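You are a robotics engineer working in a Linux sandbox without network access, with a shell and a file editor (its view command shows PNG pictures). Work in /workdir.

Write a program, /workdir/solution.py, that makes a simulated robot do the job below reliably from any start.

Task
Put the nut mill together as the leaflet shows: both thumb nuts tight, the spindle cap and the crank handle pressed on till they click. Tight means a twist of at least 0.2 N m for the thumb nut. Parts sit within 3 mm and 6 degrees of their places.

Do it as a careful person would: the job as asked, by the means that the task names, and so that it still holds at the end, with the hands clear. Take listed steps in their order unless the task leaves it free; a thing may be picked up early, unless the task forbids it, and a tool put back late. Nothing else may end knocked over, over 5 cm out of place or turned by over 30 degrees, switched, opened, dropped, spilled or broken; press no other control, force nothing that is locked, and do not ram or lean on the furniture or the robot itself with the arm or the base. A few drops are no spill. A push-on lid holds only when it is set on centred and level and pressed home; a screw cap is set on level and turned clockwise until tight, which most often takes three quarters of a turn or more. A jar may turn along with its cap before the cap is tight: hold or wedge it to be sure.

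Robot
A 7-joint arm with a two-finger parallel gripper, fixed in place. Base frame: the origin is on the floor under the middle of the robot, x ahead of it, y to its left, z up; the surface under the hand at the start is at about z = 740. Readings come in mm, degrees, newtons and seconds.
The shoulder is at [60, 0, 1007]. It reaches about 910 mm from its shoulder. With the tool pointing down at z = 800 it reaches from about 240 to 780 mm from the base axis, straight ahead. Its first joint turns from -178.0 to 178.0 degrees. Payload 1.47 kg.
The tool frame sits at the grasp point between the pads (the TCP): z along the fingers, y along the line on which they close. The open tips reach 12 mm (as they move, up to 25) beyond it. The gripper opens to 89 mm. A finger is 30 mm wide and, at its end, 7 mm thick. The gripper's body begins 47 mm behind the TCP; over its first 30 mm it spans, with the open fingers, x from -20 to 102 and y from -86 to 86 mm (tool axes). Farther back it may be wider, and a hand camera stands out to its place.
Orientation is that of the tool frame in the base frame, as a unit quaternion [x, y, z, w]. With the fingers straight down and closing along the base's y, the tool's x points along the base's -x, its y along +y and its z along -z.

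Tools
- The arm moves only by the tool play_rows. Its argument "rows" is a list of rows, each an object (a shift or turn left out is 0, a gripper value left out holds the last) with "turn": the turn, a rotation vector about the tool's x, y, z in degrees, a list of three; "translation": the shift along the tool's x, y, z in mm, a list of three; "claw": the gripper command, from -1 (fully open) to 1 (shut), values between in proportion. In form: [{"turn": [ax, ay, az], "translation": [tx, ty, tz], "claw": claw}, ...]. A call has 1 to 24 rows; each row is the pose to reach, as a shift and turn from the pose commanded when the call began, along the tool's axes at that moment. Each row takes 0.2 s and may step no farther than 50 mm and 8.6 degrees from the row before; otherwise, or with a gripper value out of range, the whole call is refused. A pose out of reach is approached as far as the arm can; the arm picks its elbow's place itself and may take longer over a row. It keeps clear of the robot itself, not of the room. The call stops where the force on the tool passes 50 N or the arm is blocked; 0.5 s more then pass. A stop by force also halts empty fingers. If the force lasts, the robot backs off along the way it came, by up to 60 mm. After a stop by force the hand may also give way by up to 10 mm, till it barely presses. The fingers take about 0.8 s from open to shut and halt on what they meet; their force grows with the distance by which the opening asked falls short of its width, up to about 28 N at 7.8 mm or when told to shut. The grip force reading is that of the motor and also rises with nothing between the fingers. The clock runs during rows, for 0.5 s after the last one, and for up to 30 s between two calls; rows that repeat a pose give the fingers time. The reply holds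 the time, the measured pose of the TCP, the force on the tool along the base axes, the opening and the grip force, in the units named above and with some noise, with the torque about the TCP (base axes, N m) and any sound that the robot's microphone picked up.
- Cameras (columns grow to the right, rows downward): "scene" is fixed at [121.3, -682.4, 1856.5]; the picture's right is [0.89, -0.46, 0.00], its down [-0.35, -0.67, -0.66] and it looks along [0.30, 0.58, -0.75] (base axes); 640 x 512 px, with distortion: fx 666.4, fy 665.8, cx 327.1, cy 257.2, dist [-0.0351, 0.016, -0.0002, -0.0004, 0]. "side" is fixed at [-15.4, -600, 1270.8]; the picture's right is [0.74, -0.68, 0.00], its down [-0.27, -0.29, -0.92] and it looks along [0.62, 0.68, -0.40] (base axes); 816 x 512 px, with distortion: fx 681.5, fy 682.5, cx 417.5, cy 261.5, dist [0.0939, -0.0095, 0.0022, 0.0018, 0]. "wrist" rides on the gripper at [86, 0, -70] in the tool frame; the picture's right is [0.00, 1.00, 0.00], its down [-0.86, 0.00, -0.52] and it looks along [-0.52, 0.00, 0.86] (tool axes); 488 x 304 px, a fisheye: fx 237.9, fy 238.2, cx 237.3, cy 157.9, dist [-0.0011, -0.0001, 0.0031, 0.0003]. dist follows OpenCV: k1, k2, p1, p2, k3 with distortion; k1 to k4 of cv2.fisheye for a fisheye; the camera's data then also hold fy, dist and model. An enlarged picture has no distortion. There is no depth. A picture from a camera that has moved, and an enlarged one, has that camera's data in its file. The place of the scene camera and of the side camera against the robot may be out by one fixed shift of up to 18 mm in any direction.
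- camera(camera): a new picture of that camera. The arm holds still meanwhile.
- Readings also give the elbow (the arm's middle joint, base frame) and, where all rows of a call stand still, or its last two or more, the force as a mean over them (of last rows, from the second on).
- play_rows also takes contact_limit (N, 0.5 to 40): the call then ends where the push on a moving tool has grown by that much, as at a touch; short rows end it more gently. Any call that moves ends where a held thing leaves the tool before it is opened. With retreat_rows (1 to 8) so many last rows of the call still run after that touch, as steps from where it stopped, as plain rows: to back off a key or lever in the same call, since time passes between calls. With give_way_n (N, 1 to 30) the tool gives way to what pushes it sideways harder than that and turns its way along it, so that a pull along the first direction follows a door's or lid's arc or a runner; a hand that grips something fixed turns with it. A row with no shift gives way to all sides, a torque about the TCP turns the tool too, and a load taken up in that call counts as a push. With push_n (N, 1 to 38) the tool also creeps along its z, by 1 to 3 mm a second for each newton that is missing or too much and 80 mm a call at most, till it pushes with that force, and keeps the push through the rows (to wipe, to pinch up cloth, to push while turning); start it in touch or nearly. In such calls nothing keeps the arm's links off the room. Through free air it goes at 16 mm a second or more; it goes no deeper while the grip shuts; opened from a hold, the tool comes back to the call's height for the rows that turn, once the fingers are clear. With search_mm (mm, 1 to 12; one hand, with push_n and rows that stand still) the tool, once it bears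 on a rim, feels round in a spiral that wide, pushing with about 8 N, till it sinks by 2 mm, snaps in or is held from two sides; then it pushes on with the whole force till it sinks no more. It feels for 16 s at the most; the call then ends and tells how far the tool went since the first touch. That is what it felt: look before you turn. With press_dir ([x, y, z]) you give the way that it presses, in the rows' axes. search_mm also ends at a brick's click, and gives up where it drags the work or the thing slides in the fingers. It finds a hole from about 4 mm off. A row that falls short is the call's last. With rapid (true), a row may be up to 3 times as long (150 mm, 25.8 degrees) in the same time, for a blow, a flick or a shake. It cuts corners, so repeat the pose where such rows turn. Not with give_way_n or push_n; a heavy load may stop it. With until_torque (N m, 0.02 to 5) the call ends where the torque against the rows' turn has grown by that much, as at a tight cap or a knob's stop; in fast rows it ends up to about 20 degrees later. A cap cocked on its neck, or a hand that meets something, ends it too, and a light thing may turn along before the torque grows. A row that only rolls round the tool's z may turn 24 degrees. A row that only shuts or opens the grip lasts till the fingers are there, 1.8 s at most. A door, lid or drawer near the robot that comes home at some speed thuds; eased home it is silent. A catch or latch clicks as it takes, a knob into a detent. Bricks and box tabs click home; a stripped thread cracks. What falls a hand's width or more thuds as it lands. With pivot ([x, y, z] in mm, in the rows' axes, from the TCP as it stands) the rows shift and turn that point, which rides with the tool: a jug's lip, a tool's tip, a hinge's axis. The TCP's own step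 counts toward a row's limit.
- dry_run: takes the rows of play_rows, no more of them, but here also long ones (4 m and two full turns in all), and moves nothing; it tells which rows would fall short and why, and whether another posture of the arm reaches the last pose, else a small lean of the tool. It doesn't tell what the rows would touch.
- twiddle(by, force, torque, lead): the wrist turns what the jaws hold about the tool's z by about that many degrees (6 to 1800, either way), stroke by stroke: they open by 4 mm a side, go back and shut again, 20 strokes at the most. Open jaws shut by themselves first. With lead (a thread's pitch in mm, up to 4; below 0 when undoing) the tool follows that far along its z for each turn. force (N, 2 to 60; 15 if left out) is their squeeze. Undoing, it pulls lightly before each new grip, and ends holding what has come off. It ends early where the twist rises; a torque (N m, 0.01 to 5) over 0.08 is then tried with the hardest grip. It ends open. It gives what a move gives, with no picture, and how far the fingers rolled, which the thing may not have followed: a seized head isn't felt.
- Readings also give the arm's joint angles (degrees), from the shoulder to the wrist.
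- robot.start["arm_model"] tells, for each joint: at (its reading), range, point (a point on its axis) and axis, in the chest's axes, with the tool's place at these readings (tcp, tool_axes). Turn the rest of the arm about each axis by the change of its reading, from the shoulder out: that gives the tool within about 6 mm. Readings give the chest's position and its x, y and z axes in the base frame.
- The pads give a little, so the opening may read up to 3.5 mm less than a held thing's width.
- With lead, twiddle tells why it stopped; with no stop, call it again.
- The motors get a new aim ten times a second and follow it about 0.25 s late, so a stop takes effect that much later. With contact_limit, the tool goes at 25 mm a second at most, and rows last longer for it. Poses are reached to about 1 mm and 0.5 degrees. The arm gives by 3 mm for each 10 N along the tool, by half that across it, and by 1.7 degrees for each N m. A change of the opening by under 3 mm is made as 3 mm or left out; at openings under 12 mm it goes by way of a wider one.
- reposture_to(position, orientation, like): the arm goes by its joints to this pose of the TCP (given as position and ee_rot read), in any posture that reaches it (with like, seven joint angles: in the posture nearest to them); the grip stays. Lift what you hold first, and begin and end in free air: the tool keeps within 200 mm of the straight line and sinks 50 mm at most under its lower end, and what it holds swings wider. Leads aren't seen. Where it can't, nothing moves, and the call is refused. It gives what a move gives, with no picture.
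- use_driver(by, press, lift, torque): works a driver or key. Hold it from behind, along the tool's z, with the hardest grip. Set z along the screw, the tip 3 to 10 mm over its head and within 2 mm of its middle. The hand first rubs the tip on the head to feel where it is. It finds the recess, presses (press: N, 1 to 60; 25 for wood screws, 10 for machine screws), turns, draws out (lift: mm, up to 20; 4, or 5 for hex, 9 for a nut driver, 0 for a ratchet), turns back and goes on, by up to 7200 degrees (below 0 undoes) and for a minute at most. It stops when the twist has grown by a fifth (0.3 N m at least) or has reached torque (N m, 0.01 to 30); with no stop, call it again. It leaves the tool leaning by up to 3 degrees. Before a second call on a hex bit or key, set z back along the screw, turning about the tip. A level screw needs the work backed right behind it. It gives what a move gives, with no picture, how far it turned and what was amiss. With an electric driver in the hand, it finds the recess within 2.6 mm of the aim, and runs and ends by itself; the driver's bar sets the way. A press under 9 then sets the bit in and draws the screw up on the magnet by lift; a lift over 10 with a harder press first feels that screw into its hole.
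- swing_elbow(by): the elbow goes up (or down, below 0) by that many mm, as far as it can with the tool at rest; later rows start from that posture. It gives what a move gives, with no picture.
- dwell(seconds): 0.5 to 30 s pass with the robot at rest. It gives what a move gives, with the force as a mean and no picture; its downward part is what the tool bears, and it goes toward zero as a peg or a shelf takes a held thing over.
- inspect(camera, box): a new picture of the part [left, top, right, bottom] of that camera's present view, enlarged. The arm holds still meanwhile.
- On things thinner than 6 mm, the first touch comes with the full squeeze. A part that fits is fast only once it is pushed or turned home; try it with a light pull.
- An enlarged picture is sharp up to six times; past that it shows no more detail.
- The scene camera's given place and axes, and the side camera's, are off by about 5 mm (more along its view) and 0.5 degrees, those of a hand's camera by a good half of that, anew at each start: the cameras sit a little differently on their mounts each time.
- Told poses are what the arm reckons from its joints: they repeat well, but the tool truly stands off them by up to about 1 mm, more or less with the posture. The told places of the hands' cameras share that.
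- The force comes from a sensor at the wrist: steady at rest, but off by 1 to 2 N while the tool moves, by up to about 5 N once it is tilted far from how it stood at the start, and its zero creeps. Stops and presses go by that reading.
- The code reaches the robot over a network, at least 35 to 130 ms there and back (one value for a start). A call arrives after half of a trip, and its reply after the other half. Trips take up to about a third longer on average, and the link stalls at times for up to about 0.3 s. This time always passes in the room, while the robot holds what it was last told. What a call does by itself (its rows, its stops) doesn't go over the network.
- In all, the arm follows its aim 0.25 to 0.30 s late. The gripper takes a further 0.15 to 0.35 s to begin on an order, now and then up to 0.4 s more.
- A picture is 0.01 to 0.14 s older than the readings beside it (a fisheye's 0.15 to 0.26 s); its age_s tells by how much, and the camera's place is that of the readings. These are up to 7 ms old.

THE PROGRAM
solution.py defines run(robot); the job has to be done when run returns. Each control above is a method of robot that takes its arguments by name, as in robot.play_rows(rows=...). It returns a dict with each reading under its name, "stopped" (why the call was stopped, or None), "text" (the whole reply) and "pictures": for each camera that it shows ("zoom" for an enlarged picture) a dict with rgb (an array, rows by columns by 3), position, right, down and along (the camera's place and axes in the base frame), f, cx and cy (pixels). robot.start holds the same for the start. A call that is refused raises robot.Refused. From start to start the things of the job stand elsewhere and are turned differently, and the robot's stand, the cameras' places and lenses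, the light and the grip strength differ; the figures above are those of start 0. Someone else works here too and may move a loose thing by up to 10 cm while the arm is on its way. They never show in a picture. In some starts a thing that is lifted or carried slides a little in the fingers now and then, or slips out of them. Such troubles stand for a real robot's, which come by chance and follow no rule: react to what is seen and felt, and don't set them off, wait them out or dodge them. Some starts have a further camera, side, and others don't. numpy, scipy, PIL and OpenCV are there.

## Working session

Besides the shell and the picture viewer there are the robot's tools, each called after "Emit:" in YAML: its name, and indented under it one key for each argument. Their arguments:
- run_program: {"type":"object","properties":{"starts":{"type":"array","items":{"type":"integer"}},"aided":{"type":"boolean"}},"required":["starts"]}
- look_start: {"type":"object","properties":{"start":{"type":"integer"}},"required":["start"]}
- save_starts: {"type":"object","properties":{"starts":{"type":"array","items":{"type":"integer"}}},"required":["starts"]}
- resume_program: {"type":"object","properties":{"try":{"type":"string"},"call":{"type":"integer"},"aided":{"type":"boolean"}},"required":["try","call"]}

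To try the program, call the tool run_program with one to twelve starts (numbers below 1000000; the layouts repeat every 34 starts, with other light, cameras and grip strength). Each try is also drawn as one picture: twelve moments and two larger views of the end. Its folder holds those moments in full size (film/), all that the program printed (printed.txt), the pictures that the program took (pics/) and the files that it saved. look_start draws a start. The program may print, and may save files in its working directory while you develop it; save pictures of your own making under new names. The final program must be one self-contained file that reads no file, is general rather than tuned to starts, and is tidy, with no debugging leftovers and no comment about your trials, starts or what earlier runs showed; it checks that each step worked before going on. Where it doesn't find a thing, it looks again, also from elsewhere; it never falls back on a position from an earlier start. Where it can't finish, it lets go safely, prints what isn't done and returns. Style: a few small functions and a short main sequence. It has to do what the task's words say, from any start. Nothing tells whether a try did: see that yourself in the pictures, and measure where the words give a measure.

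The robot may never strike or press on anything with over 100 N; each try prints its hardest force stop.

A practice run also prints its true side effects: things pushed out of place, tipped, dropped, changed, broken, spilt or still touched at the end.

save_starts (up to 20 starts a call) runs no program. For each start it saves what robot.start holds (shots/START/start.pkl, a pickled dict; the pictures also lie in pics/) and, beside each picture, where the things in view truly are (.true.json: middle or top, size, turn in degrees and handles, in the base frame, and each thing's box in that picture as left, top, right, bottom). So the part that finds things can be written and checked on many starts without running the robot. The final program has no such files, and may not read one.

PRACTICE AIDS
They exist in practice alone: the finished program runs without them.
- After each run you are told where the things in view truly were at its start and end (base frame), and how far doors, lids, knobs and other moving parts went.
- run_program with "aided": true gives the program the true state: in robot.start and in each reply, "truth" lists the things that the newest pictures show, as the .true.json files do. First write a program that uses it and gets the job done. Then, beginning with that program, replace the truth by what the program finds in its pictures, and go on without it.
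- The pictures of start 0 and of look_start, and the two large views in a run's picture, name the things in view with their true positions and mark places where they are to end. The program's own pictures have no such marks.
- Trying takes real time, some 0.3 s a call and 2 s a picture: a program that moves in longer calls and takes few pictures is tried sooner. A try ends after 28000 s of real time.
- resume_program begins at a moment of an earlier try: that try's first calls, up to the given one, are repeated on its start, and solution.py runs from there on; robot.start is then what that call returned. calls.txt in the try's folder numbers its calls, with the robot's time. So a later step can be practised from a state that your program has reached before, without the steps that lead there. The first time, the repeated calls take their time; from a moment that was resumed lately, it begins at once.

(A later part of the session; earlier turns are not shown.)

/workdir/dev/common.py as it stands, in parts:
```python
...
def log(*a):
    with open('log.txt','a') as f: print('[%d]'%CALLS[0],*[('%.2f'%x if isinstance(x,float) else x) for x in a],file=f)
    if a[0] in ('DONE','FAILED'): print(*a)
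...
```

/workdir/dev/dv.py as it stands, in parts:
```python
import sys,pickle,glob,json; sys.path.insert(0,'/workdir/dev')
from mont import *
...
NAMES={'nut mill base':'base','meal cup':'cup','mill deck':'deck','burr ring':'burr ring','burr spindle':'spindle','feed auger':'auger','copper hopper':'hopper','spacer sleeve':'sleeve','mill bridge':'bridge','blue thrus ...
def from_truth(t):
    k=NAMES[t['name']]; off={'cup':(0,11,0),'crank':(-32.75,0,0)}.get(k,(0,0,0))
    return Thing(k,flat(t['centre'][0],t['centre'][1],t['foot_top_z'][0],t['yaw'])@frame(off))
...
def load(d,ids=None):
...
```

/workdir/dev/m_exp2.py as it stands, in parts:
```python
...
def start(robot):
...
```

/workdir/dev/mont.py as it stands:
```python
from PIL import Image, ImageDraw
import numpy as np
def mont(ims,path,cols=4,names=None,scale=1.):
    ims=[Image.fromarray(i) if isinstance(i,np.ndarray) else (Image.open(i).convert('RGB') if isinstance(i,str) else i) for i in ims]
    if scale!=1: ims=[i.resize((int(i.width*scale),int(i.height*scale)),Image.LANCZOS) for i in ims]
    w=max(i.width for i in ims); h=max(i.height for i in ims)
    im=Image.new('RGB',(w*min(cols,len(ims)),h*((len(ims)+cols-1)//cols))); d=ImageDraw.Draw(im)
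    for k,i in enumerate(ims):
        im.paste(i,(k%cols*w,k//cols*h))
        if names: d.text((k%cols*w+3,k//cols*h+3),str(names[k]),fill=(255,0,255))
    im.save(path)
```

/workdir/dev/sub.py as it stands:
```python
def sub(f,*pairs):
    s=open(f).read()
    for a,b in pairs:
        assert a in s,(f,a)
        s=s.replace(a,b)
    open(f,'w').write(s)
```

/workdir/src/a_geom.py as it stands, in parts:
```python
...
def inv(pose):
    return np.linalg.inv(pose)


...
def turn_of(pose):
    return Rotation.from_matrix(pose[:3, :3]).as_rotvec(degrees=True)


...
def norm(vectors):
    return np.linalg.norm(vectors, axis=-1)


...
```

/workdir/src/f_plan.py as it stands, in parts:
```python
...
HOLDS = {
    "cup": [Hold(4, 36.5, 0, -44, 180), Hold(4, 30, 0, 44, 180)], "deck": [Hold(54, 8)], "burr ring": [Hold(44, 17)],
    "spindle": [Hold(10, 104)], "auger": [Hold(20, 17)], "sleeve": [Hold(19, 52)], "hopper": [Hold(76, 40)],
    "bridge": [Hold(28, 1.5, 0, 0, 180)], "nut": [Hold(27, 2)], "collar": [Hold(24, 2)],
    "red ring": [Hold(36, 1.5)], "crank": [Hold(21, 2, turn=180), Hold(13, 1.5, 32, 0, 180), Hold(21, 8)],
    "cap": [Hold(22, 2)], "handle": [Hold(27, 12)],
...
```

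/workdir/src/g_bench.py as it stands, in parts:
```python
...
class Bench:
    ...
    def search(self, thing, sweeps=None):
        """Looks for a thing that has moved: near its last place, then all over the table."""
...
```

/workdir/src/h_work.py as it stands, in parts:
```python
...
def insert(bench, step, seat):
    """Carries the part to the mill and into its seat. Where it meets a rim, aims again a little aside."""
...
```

View /workdir/pics/m1.png

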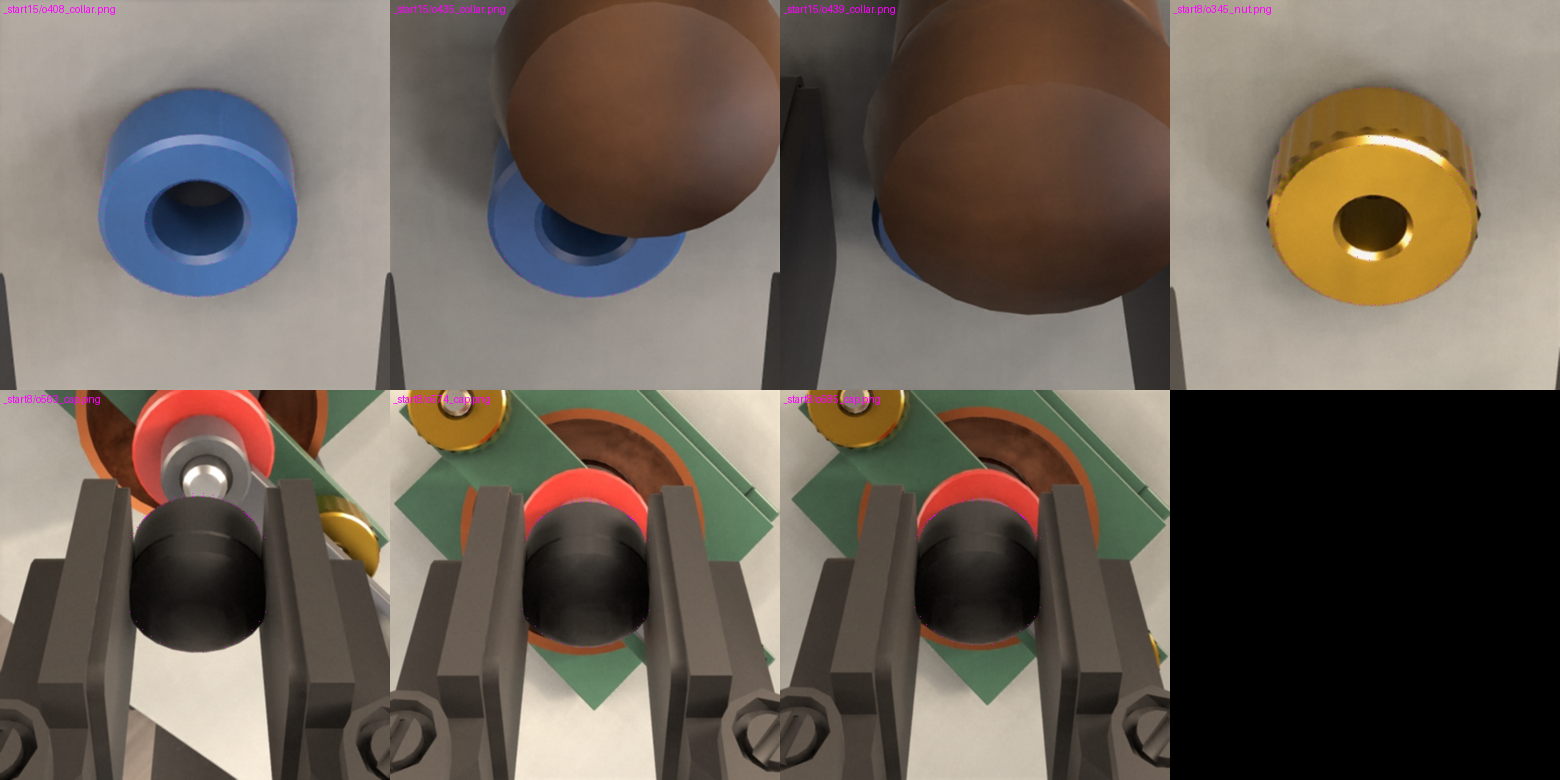

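```bash
cd /workdir; cat > dev/t_hand.py <<'E'
from dv import *
import collections
S=collections.defaultdict(list)
for d in sorted(glob.glob('runs/%s_start*'%sys.argv[1])):
    _,M=pickle.load(open(d+'/meas.pkl','rb'))
    L=[m for m in M if m['load']]
    for a,b in zip(L[::2],L[1::2]):
        k=a['kind']; tr=[x for x in (a['truth'] or []) if NAMES.get(x['name'])==k]
        def err(m):
            if not tr: return None
            x=min(tr,key=lambda x:norm(np.array(x['centre'])-m['after'][:3,3])); return (m['after']-from_truth(x).pose)[:3,3].round(1),x['tilt']
        mv=lambda m:((inv(m['before'])@m['after'])[:3,3].round(1),round(norm(turn_of(inv(m['before'])@m['after'])),1))
        S[k].append((a['score'],b['score']))
        if b['score']>a['score']+0.06 or a['score']<0.42 or abs(mv(a)[0][2])>2.5:
            if not(d.endswith('t8') and k=='cap' and a['call']>565): print(d[5:],a['call'],k,'%.2f %.2f'%(a['score'],b['score']),mv(a),err(a),'|',mv(b),err(b))
for k,l in S.items(): l=np.array(l); print(k,len(l),np.sort(l[:,0])[:4],np.median(l,0))
E
python3 dev/t_hand.py 017 | sed 's/array//g; s/np.float64//g'
```

```text
(no output)
```

```bash
cd /workdir; python3 - <<'E'
import re,glob,collections
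import numpy as np
np.set_printoptions(precision=2, suppress=True, linewidth=200)
D=collections.defaultdict(list); Lw=collections.defaultdict(list); Tp=collections.defaultdict(list); Fd=collections.defaultdict(list)
for f in glob.glob('runs/017_start*/log.txt'):
    kind=None; n=0
    for l in open(f):
        m=re.search(r'\] plan (\D+) \d',l)
        if m: kind=m.group(1); n=0
        m=re.search(r'SEAT (\D+) (-?\d\.\d+) (-?\d\.\d+) \[(.*?)\]',l)
        if m: D[m.group(1)].append([float(m.group(2)),float(m.group(3))]+[float(x) for x in m.group(4).split()])
        m=re.search(r'lowered to (\S+)',l)
        if m: Lw[kind].append(round(float(m.group(1)),1))
        m=re.search(r'see (\D+ tip) (\S+) (\S+) d \[(.*?)\]',l)
        if m: Tp[kind].append((float(m.group(2)),round(float(np.linalg.norm([float(x) for x in m.group(4).split()])),1)))
        m=re.search(r'find (\D+) \[(.*?)\]',l)
        if m: Fd[m.group(1)].append([float(x) for x in (m.group(2).split()+['0','0'])[:2]])
for k,l in D.items(): l=np.array(l); print(k,len(l),'score',np.sort(l[:,0])[:3],'z',l[:,4].min(),l[:,4].max(),'| lowered',sorted(Lw[k])[:1],sorted(Lw[k])[-4:],'| tips',[x for x in Tp[k] if x[0]<0.45 or x[1]>1.6])
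for k,l in Fd.items(): l=np.array(l); print(k,'best',np.sort(l[:,0])[:3],'second',np.sort(l[:,1])[-3:],'margin',np.sort(l[:,0]-l[:,1])[:2])
E
```

```text
cup 12 score [0.63 0.69 0.78] z -1.24 0.82 | lowered [-0.6] [0.2, 0.7, 0.7, 3.2] | tips []
deck 12 score [0.55 0.64 0.65] z -0.89 0.75 | lowered [-0.8] [0.3, 100.0, 103.2, 104.6] | tips []
burr ring 12 score [0.78 0.8  0.82] z -0.53 0.17 | lowered [-0.3] [0.2, 0.2, 0.2, 12.6] | tips []
spindle 12 score [0.58 0.6  0.6 ] z -0.61 0.67 | lowered [-0.7] [0.1, 0.1, 0.2, 0.4] | tips []
auger 12 score [0.63 0.63 0.66] z -2.05 0.41 | lowered [10.1] [11.8, 11.8, 11.8, 12.1] | tips [(0.43, 0.5)]
sleeve 24 score [0.5  0.63 0.64] z -0.78 0.85 | lowered [-0.3] [0.3, 0.3, 0.3, 0.5] | tips [(0.51, 2.1), (0.53, 1.7)]
hopper 12 score [0.84 0.84 0.84] z -0.63 0.37 | lowered [10.6] [11.8, 11.8, 11.9, 12.0] | tips []
bridge 12 score [0.73 0.73 0.77] z -0.8 0.35 | lowered [-0.8] [-0.2, 0.2, 0.5, 0.5] | tips []
nut 24 score [0.69 0.69 0.71] z -2.52 1.39 | lowered [7.3] [7.8, 7.9, 7.9, 8.1] | tips [(0.56, 2.1)]
collar 14 score [-0.05  0.08  0.11] z -1.06 0.38 | lowered [-0.7] [-0.0, 0.1, 0.2, 0.2] | tips []
red ring 11 score [0.78 0.79 0.8 ] z -0.97 0.37 | lowered [-0.5] [-0.1, -0.0, 0.0, 0.0] | tips [(0.0, 0.0)]
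crank 11 score [0.58 0.61 0.62] z -0.12 1.71 | lowered [-0.5] [0.3, 0.5, 0.9, 20.5] | tips [(0.0, 0.0)]
cap 11 score [0.66 0.67 0.69] z -1.73 -0.06 | lowered [0.3] [14.8, 18.2, 18.4, 18.4] | tips [(0.51, 1.8), (0.58, 2.4), (0.0, 0.0), (0.0, 0.0), (0.0, 0.0), (0.0, 0.0), (0.0, 0.0)]
handle 11 score [0.44 0.48 0.57] z -0.34 1.23 | lowered [-0.5] [0.9, 0.9, 1.2, 1.5] | tips []
base best [0.44 0.49 0.51] second [0.35 0.37 0.37] margin [0.16 0.17]
cup best [0.68 0.69 0.7 ] second [0.42 0.42 0.44] margin [0.28 0.3 ]
deck best [0.69 0.71 0.73] second [0.44 0.45 0.46] margin [0.24 0.33]
hopper best [0.72 0.75 0.76] second [0.37 0.37 0.4 ] margin [0.4  0.41]
bridge best [0.69 0.71 0.74] second [0.45 0.51 0.52] margin [0.27 0.29]
red ring best [0.79 0.82 0.82] second [0.18 0.19 0.22] margin [0.62 0.63]
nut best [0.75 0.76 0.76] second [0.81 0.82 0.82] margin [0. 0.]
collar best [0.77 0.78 0.78] second [0.28 0.29 0.34] margin [0.46 0.48]
burr ring best [0.58 0.59 0.6 ] second [0.49 0.51 0.53] margin [0.05 0.08]
stand best [0.57 0.6  0.61] second [0.35 0.36 0.45] margin [0.2  0.27]
sleeve best [0.74 0.74 0.74] second [0.82 0.82 0.83] margin [0. 0.]
auger best [0.58 0.65 0.66] second [0.33 0.34 0.36] margin [0.27 0.3 ]
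crank best [0.56 0.56 0.57] second [0.32 0.33 0.4 ] margin [0.23 0.23]
handle best [0.62 0.66 0.66] second [0.48 0.5  0.51] margin [0.15 0.15]
cap best [0.6  0.65 0.67] second [0.4  0.41 0.45] margin [0.26 0.3 ]
```

```bash
cd /workdir; cat > /tmp/e.py <<'E'
import sys; sys.path.insert(0,'/workdir/dev')
from sub import sub
sub('dev/t_hand.py',("_,M=pickle","SH,M=pickle"),("L=[m for m in M if m['load']]","L=[m for m in M if m['kind'] in HOLDS and min(abs(SH[m['shot']][1]-h.width) for h in HOLDS[m['kind']])<3.1 and len(m['others'])==1 and (m['kind']!='crank' or sum(x['shot']==m['shot'] for x in M)==2 and norm(m['before'][:3,3]-SH[m['shot']][0][:3,3])<46)]"))
E
python3 /tmp/e.py; python3 dev/t_hand.py 017 | sed 's/array//g; s/np.float64//g'
```

```text
017_start12 150 deck 0.67 0.67 (([ 0.2,  0.1, -3.7]), (0.5)) (([ 0.8, -0. ,  0.7]), 1) | (([ 0.1,  0.2, -3.7]), (0.7)) (([ 0.7, -0. ,  0.7]), 1)
017_start12 598 handle 0.42 0.37 (([ 0. , -0.1,  0. ]), (0.1)) None | (([-0.2, -0.2,  1.5]), (18.1)) None
017_start13 210 auger 0.49 0.60 (([ 0.1,  0.4, -0.1]), (0.1)) (([ 1. ,  0.4, -0.7]), 0) | (([-2.1,  0.9, -4.6]), (3.7)) (([-1. , -0.4, -5.1]), 0)
017_start14 213 auger 0.48 0.56 (([-0. ,  0.1, -0.1]), (0.0)) (([ 0.3,  0.3, -0.1]), 0) | (([-1.6,  0.3, -3.5]), (3.2)) (([-1.2,  0.4, -3.5]), 0)
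017_start14 508 cap 0.39 0.39 (([0. , 0.2, 0.1]), (0.0)) (([-0.8, -0.7, -0.6]), 0) | (([-0. ,  0.2,  0.2]), (0.7)) (([-0.8, -0.7, -0.5]), 0)
017_start15 73 cup 0.69 0.70 (([-0.3, -0.5, -5.7]), (0.4)) (([ 0.3, -1.1,  1. ]), 1) | (([-0.3, -0.8, -5.4]), (0.8)) (([ 0.2, -1.4,  1.3]), 1)
017_start2 218 auger 0.42 0.45 (([-0.2, -0.7,  0.1]), (0.0)) (([-0.1, -1. ,  0.4]), 1) | (([-1. , -0.4, -2. ]), (2.6)) (([-1. , -1.1, -1.7]), 1)
017_start7 72 cup 0.71 0.73 (([ 0.1, -0.9, -3.1]), (0.4)) (([-2.6,  0.4,  1.1]), 0) | (([ 0.6, -0.3, -3.7]), (0.4)) (([-1.9, -0.1,  0.4]), 0)
017_start7 90 cup 0.70 0.71 (([ 0. , -0.1, -3.3]), (0.2)) (([-2.6, -0.3,  0.6]), 0) | (([ 0.4,  0.3, -3.7]), (0.5)) (([-2.1, -0.7,  0.1]), 0)
017_start7 117 deck 0.62 0.64 (([-0.4,  0.5, -2.6]), (1.8)) (([ 0.5,  0.2, -1.3]), 1) | (([-0.6,  0. , -2.6]), (2.5)) (([ 0.1,  0.3, -1.3]), 1)
017_start7 398 nut 0.65 0.66 (([ 0.3,  0.3, -3. ]), (0.1)) (([ 0.7,  0.4, -0.3]), 0) | (([ 0.1,  0.6, -3.2]), (0.8)) (([ 0.6,  0.7, -0.5]), 0)
017_start8 215 auger 0.54 0.60 (([-0. ,  0. , -0.1]), (0.1)) (([ 1.2,  0.2, -0.1]), 1) | (([ 0.3,  1.3, -3. ]), (3.2)) (([-0.1,  0.4, -3. ]), 1)
017_start8 558 cap 0.35 0.45 (([ 0.1, -0.1,  0.2]), (0.0)) (([ 0.5, -0.1,  0.3]), 0) | (([-1.4, -1.4, -0. ]), (15.9)) (([-1.4,  0.2,  0.1]), 0)
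017_start8 563 cap 0.46 0.68 (([ 0.1, -0.1, -0. ]), (0.0)) (([ 1.2, -0. ,  3.2]), 16) | (([2.4, 2.2, 9.4]), (19.8)) (([ 4.4, -0.4, 12.7]), 16)
cup 25 [0.69 0.69 0.69 0.7 ] [0.73 0.73]
deck 35 [0.62 0.66 0.66 0.66] [0.7  0.72]
burr ring 25 [0.59 0.59 0.6  0.6 ] [0.67 0.67]
spindle 24 [0.48 0.48 0.49 0.5 ] [0.52 0.52]
auger 24 [0.42 0.43 0.46 0.47] [0.49 0.53]
sleeve 48 [0.55 0.61 0.63 0.64] [0.76 0.75]
hopper 24 [0.78 0.78 0.78 0.79] [0.81 0.81]
bridge 24 [0.68 0.69 0.7  0.71] [0.73 0.74]
nut 48 [0.58 0.59 0.59 0.59] [0.66 0.65]
collar 22 [0.57 0.58 0.58 0.58] [0.61 0.62]
red ring 22 [0.62 0.63 0.68 0.68] [0.7 0.7]
crank 23 [0.49 0.5  0.5  0.57] [0.61 0.62]
cap 31 [0.35 0.38 0.39 0.4 ] [0.51 0.52]
handle 22 [0.42 0.46 0.49 0.49] [0.54 0.54]
```

```bash
cd /workdir; grep -n "lowered to \(10[0-9]\|12.6\|20.5\|3.2\)" runs/017_start*/log.txt; awk '/=== step 0/,/=== step 2/' runs/017_start7/log.txt | cut -c1-150 | grep -v "turn \[.*\] $"; grep mount runs/017_start*/log.txt
```

```text
runs/017_start2/log.txt:57:[113]    lowered to 103.16
runs/017_start2/log.txt:64:[123]    lowered to 100.02
runs/017_start2/log.txt:71:[133]    lowered to 104.57
runs/017_start5/log.txt:77:[140]    lowered to 12.62
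[60] === step 0 t 78.60
[60] plan cup 2.79 [ 30.88 594.9  801.49  66.4    0.  ] [  9.54 532.82 813.49  84.96  -0.  ]
[62]    see cup 0.70 0.61 d [-1.26 -1.05  0.  ] turn [-0.    0.    0.25] err [-1.6 -0.8 -0. ] t0
[64]    see cup 0.67 0.66 d [ 0.27  0.18 -0.  ] turn [-0.   -0.   -0.12] err [-1.4 -0.5 -0. ] t0
[67]       feel False left [ 0.35  0.16 -0.19] f [ 0.09  0.08 -0.1 ] 20.00
[68]    see cup 0.73 0.73 d [ 0.21 -0.66  0.  ] turn [ 0.   -0.   -0.17] err [-2.1 -0.4 -0. ] t0
[69]    grasped 4.70 [ 0.05  0.06 -0.07]
[72]    see cup 0.71 0.87 d [-0.06 -0.94  3.1 ] turn [-0.31 -0.15  0.1 ] err [-2.6  0.4  1.1] t0
[72]    see cup 0.73 0.82 d [-0.59 -0.3   3.73] turn [-0.05 -0.24  0.32] err [-1.9 -0.1  0.4] t0
[73]    see base 0.66 0.89 d [-0.88 -0.51 -0.  ] turn [-0. -0.  0.] err [-0.1  0.2  0. ] t0
[75]    see base 0.65 0.88 d [ 0.15  0.09 -0.  ] turn [-0.  -0.  -0.1] err [-0.1  0.4  0. ] t0
[76]    see cup 0.71 0.86 d [-0.15 -0.05  0.14] turn [-0.2  -0.1  -0.06] err [-2.1  0.8  0.7] t0
[76]    see cup 0.72 0.85 d [-0.43  0.29  0.52] turn [ 0.16 -0.1   0.34] err [-1.7  0.5  0.3] t0
[79]       feel False left [ 0.09  0.17 -0.15] f [ 0.09  0.05 -0.77] 4.70
[81]       feel False left [-0.21  0.07  0.05] f [ 0.12  0.1  -0.66] 4.70
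[83]       feel True left [0.19 0.17 4.75] f [0.11 0.08 0.31] 4.70
[85]       feel True left [0.19 0.17 4.75] f [0.09 0.14 0.37] 4.70
[85]    lowered to 3.18
[87]       feel False left [-0.4  -0.4   0.08] f [ 0.22  0.06 -0.78] 4.70
[89]    see base 0.60 0.80 d [-0.08 -0.43 -0.  ] turn [-0.   -0.   -0.17] err [-0.5  0.3  0. ] t0
[90]    see cup 0.70 0.84 d [-0.03 -0.16  3.27] turn [-0.1 -0.1  0.1] err [-2.6 -0.3  0.6] t0
[90]    see cup 0.71 0.83 d [-0.46  0.25  3.74] turn [ 0.27 -0.19  0.36] err [-2.1 -0.7  0.1] t0
[93]       feel False left [-0.1  -0.23 -0.25] f [ 0.29  0.02 -0.7 ] 4.70
[95]       feel False left [-0.3  -0.53 -0.55] f [ 0.07 -0.02 -0.67] 4.70
[97]       feel False left [-0.1  -0.73  1.35] f [-0.11 -0.61  2.43] 4.70
[97]    lowered to -0.12
[100]       feel True left [-1.38 -0.5  -0.35] f [-0.07  0.36 -0.12] 4.70
[103]    see cup 0.86 0.76 d [ 1.03 -1.52 -0.15] turn [ 0.01 -0.06 -0.39] err [-2.1  2.4  0.1] t0
[103]    see cup 0.61 0.54 d [-0.    0.07 -3.08] turn [-0.05  0.03  0.25] err [-0.4  1.5  3.1] t0
[104] SEAT cup 0.86 0.61 [-1.02 -1.53  0.13] -0.40 TRUE [ 1.2 -0.1 12. ] tilt 0 yaw 0.0
[105] === step 1 t 179.50
[105] plan deck 9.32 [ 22.82 772.45 772.51  10.33   8.  ] [  9.02 580.85 838.51 -64.79   8.  ]
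[107]    see deck 0.79 0.69 d [-0.48 -0.08 -0.07] turn [ 0.   -0.    0.01] err [-0.7  1.3 -0. ] t0
[109]    see deck 0.71 0.79 d [0.56 0.33 0.08] turn [ 0.   -0.    0.15] err [-0.1  1.3 -0. ] t0
[112]       feel False left [ 0.23 -0.35  0.49] f [ 0.26 -0.06  0.05] 66.30
[113]    see deck 0.70 0.78 d [ 0.03 -0.18  0.  ] turn [ 0.   -0.    0.06] err [-0.1  1.5 -0. ] t0
[114]    grasped 53.60 [ 0.26 -0.02  0.3 ]
[117]    see deck 0.62 0.53 d [-0.45 -0.62  2.52] turn [ 0.14  0.36 -1.73] err [ 0.5  0.2 -1.3] t1
[117]    see deck 0.64 0.70 d [-0.84 -0.34  2.47] turn [ 0.48 -1.15 -2.15] err [ 0.1  0.3 -1.3] t1
[118]    see base 0.75 0.95 d [ 0.37 -0.79  0.05] turn [0.  0.  0.2] err [0.4 0.4 0. ] t0
[120]    see base 0.75 0.97 d [0.56 0.04 0.09] turn [-0.   -0.    0.06] err [ 0.7 -0.1  0. ] t0
[121]    see deck 0.66 0.77 d [ 0.06  0.08 -1.01] turn [ 0.19  0.06 -0.99] err [ 0.2 -0.  -0.3] t1
[121]    see deck 0.68 0.80 d [-0.32 -0.04 -1.08] turn [ 0.42 -0.32 -0.8 ] err [ 0.1  0.3 -0.2] t1
[124]       feel False left [-0.02 -0.52  0.75] f [ 0.36  0.3  -4.01] 53.30
[126]       feel False left [-0.32 -0.22  0.25] f [ 0.36  0.08 -4.11] 53.30
[128]       feel False left [-0.12 -0.42  0.75] f [ 0.2   0.11 -2.9 ] 53.30
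[128]    lowered to -0.75
[131]    see deck 0.64 0.77 d [ 0.33 -0.12  0.34] turn [ 0.07 -0.06  0.19] err [ 1.   0.7 -0.3] t0
[131]    see deck 0.42 0.55 d [ 0.61  0.12 -3.53] turn [-0.02  0.04  0.19] err [0.6 0.8 3.6] t0
[132] SEAT deck 0.64 0.42 [ 0.25  0.3  -0.28] 0.20 TRUE [ 1.  -0.1 66. ] tilt 0 yaw 1.0
[133] === step 2 t 228.50
runs/017_start10/log.txt:[60] mount [ 87.56   1.52 -69.05] [-24.69 -24.48  87.67]
runs/017_start11/log.txt:[60] mount [ 92.68   0.96 -75.38] [-24.19 -24.44  87.93]
runs/017_start12/log.txt:[60] mount [ 89.08   1.88 -74.53] [-24.14 -24.14  87.62]
runs/017_start13/log.txt:[60] mount [ 89.09  -0.37 -73.05] [-24.35 -24.25  87.56]
runs/017_start14/log.txt:[59] mount [ 85.38   3.59 -66.4 ] [-24.13 -24.47  87.55]
runs/017_start15/log.txt:[60] mount [ 87.37   0.85 -68.54] [-24.5  -24.23  87.57]
runs/017_start16/log.txt:[60] mount [ 90.35  -2.06 -74.54] [-24.59 -24.37  87.81]
runs/017_start2/log.txt:[60] mount [ 83.41   1.57 -65.62] [-24.2  -24.44  87.49]
runs/017_start3/log.txt:[60] mount [ 87.77   0.64 -70.59] [-24.34 -24.87  87.56]
runs/017_start5/log.txt:[60] mount [ 86.63   0.85 -69.01] [-24.38 -24.63  87.46]
runs/017_start7/log.txt:[60] mount [ 89.66  -0.6  -71.22] [-24.13 -24.32  87.45]
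runs/017_start8/log.txt:[60] mount [ 85.39   0.62 -68.99] [-24.73 -24.38  87.46]
```

```bash
cd /workdir; sed -n '41,82p' runs/017_start2/log.txt | cut -c1-150; sed -n '68,88p' runs/017_start5/log.txt | cut -c1-150
```

```text
[91] SEAT cup 0.78 0.52 [ 1.58 -1.94  0.7 ] 0.20 TRUE [ 0.4  0.  12. ] tilt 0 yaw 0.0
[92] === step 1 t 155.30
[92] plan deck 4.26 [ 26.9  729.41 770.64   9.2   -0.  ] [ 10.75 605.92 836.64 -57.38  -0.  ]
[94]    see deck 0.81 0.86 d [-0.81  0.6  -0.  ] turn [ 0.    0.   -0.38] err [-0.8  0.  -0. ] t0
[96]    see deck 0.69 0.88 d [ 0.24  1.39 -0.  ] turn [0.   0.   0.25] err [ 0.2 -1.   0. ] t0
[99]       feel False left [-0.42 -0.72 -0.24] f [ 0.16 -0.06 -0.04] 65.20
[100]    see deck 0.71 0.89 d [-0.33 -0.48  0.  ] turn [ 0.   -0.    0.02] err [-0.3 -0.8  0. ] t0
[101]    grasped 53.90 [-0.17  0.13  0.34]
[104]    see deck 0.66 0.81 d [0.19 0.4  0.11] turn [ 0.01 -0.14  0.24] err [-0.9  0.7 -0.2] t0
[104]    see deck 0.72 0.85 d [ 1.12  0.63 -0.79] turn [-0.19 -0.39 -0.07] err [-0.4 -0.2  0.7] t0
[105]    see base 0.63 0.91 d [ 0.54 -1.18  0.  ] turn [-0.   -0.    0.02] err [ 0.5  0.4 -0. ] t0
[107]    see base 0.62 0.91 d [-0.05  0.36 -0.  ] turn [-0.    0.    0.09] err [0.2 0.2 0. ] t0
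[108]    see deck 0.68 0.83 d [ 0.18 -0.   -0.08] turn [-0.05 -0.07 -0.1 ] err [-0.6  0.8 -0.3] t0
[108]    see deck 0.71 0.85 d [ 0.95  0.28 -0.87] turn [-0.21 -0.24 -0.41] err [-0.2  0.   0.4] t0
[111]       feel True left [-0.11 -0.08  5.76] f [-1.14  0.01 -3.44] 53.90
[113]       feel True left [-0.41  0.12  5.16] f [-0.45 -0.01 -4.3 ] 53.90
[113]    lowered to 103.16
[115]       feel False left [-0.1   0.1   0.96] f [ 0.18  0.04 -4.34] 53.90
[117]    see base 0.64 0.89 d [-0.07 -0.27 -0.  ] turn [-0.   -0.   -0.05] err [0.4 0.5 0. ] t0
[118]    see deck 0.69 0.84 d [ 0.17  0.15 -0.26] turn [-0.08  0.02 -0.02] err [-1.7  0.1  1.2] t1
[118]    see deck 0.72 0.87 d [ 0.8   0.24 -0.79] turn [-0.21 -0.09 -0.14] err [-1.3 -0.5  1.8] t1
[121]       feel True left [-0.04  0.8   5.52] f [-0.06 -0.06 -4.3 ] 53.90
[123]       feel True left [-0.54 -0.1   2.02] f [-0.27 -0.1  -4.35] 53.90
[123]    lowered to 100.02
[125]       feel False left [0.5  0.1  0.22] f [ 0.12 -0.05 -4.32] 53.90
[127]    see base 0.66 0.91 d [-0.34  0.08  0.  ] turn [-0.   -0.    0.08] err [0.1 0.7 0. ] t0
[128]    see deck 0.71 0.85 d [ 0.17 -0.12  0.05] turn [-0.26 -0.22 -0.08] err [-1.   0.6 -0. ] t0
[128]    see deck 0.72 0.86 d [ 0.67  0.13 -0.47] turn [-0.49 -0.58 -0.26] err [-0.8  0.   0.5] t0
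[131]       feel True left [ 1.23 -0.03  6.57] f [ 0.16  0.   -2.72] 53.90
[133]       feel True left [ 1.03 -0.03  6.57] f [-0.49 -0.17 -2.42] 53.90
[133]    lowered to 104.57
[135]       feel False left [0.   0.1  0.07] f [ 0.12 -0.05 -4.36] 53.90
[137]    see base 0.62 0.91 d [ 0.08 -0.05 -0.  ] turn [-0.    0.    0.02] err [0.2 0.6 0. ] t0
[138]    see deck 0.70 0.85 d [ 0.12  0.07 -0.24] turn [-0.03 -0.08 -0.03] err [-1.   0.1  1.2] t0
[138]    see deck 0.71 0.86 d [ 0.47  0.11 -0.48] turn [-0.13 -0.09 -0.  ] err [-0.8 -0.1  1.4] t0
[141]       feel False left [ 0.26 -0.15  0.2 ] f [ 0.19 -0.1  -4.24] 53.90
[143]       feel False left [0.06 0.25 0.2 ] f [ 0.05 -0.15 -4.23] 53.90
[145]       feel False left [0.66 0.15 1.8 ] f [-0.92 -0.28  1.54] 53.90
[145]    lowered to 0.30
[148]    see deck 0.67 0.82 d [-0.03 -0.54 -0.75] turn [-0.04 -0.09  0.03] err [-0.5  0.   0.8] t0
[148]    see deck 0.65 0.83 d [ 0.13 -0.21 -1.19] turn [-0.07 -0.06 -0.03] err [-0.6 -0.3  1.2] t0
[149] SEAT deck 0.67 0.65 [0.36 0.4  0.75] 0.00 TRUE [ 1.  1. 66.] tilt 0 yaw -180.0
[128]    grasped 43.50 [ 0.07 -0.03  0.11]
[131]    see burr ring 0.60 0.93 d [-0.08  0.9   0.15] turn [-0.05  0.09 -0.  ] err [ 1.  -1.  -0.1] t0
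[131]    see burr ring 0.61 0.94 d [-0.64  0.85  0.54] turn [ 0.18  0.4  -0.  ] err [ 0.5 -1.3 -0.5] t0
[132]    see base 0.65 0.77 d [ 0.98 -0.12 -0.01] turn [ 0.    0.   -0.03] err [1.1 0.4 0. ] t0
[134]    see base 0.60 0.76 d [-0.04  0.22  0.  ] turn [ 0.   -0.    0.12] err [1.3 0.2 0. ] t0
[135]    see burr ring 0.60 0.93 d [-0.06  0.01  0.03] turn [-0.02  0.04  0.  ] err [0.8 0.  0. ] t0
[135]    see burr ring 0.61 0.93 d [-0.49 -0.03  0.34] turn [0.17 0.25 0.  ] err [ 0.5 -0.3 -0.3] t0
[138]       feel True left [0.26 0.82 4.22] f [ 0.33 -0.24 -1.04] 43.50
[140]       feel True left [0.36 0.72 3.62] f [-0.91 -1.22 -1.26] 43.50
[140]    lowered to 12.62
[142]       feel False left [-0.1   0.3   0.42] f [ 0.01 -0.22 -1.41] 43.50
[144]    see base 0.60 0.81 d [ 0.15 -0.14  0.  ] turn [ 0.   -0.    0.02] err [1.3 0.4 0. ] t0
[145]    see burr ring 0.59 0.93 d [-0.11 -0.01 -0.03] turn [0.14 0.16 0.  ] err [ 1.3 -0.8 -0.5] t0
[145]    see burr ring 0.61 0.94 d [-0.65 -0.06  0.29] turn [ 0.42  0.5  -0.  ] err [ 0.9 -1.1 -0.8] t0
[148]       feel False left [-0.31  0.23  0.75] f [ 0.15 -0.32 -1.17] 43.50
[150]       feel False left [-0.11  0.23  0.65] f [-0.19 -0.26 -1.23] 43.50
[152]       feel False left [0.29 0.13 1.35] f [ 0.17 -0.26  0.12] 43.50
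[152]    lowered to -0.16
[155]    see burr ring 0.84 0.95 d [ 0.53 -0.02  0.  ] turn [0.11 0.12 0.  ] err [ 0.6 -0.2  0. ] t0
[155]    see burr ring 0.38 0.35 d [ 0.05  0.   -3.38] turn [-0.   -0.01  0.  ] err [ 0.3 -0.6  3.4] t0
[156] SEAT burr ring 0.84 0.38 [-0.39  0.36  0.01] 0.00 TRUE [-1.  1. 72.] tilt 0 yaw 15.0
```

```bash
cd /workdir; python3 - <<'E'
import re,glob,collections,pickle
import numpy as np
D=collections.defaultdict(list)
for f in glob.glob('runs/017_start*/log.txt'):
    g=None
    for l in open(f):
        m=re.search(r'\] plan (\D+) \d',l)
        if m: kind=m.group(1)
        m=re.search(r'grasped \S+ \[(.*?)\]',l)
        if m: g=float(m.group(1).split()[2])
        m=re.search(r'feel False .* f \[(.*?)\]',l)
        if m and g is not None: D[kind].append(float(m.group(1).split()[2])-g); g=None
print({k:round(float(np.median(v)),2) for k,v in D.items()})
s=pickle.load(open('shots/0/start.pkl','rb'))
am=s['arm_model']
for j in (am['joints'] if 'joints' in am else am.items()): print(j)
print(am.get('tcp'))
E
```

```text
{'cup': -0.71, 'deck': -4.43, 'burr ring': -1.63, 'spindle': -1.63, 'auger': -0.15, 'sleeve': -0.21, 'hopper': -1.19, 'bridge': -1.83, 'nut': -0.59, 'collar': -0.1, 'red ring': -0.38, 'crank': -0.7, 'cap': 1.53, 'handle': -0.23}
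('at', [36.94, 1.32, 2.21, 104.39, -0.04, 74.22, -140.76])
('range', [[-175.0, 175.0], [-116.0, 118.0], [-175.0, 175.0], [-3.0, 181.0], [-175.0, 175.0], [-95.0, 178.0], [-175.0, 175.0]])
('point', [[60.0, 0.0, 0.0], [60.0, 0.0, 0.0], [65.4, 4.1, 292.9], [106.1, 37.2, 291.7], [378.0, 258.6, 273.6], [378.0, 258.6, 273.6], [437.1, 306.7, 176.7]])
('axis', [[0.0, 0.0, 1.0], [-0.601, 0.7992, 0.0], [0.0184, 0.0139, 0.9997], [-0.6314, 0.7755, 0.0009], [0.7464, 0.608, -0.2708], [-0.6315, 0.7754, 0.0002], [0.0009, 0.0009, -1.0]])
('slides', [False, False, False, False, False, False, False])
('tcp', [437.2, 306.9, 26.9])
('tool_axes', [[-1.0, 0.0013, -0.0009], [0.0013, 1.0, 0.0009], [0.0009, 0.0009, -1.0]])
[437.2, 306.9, 26.9]
```

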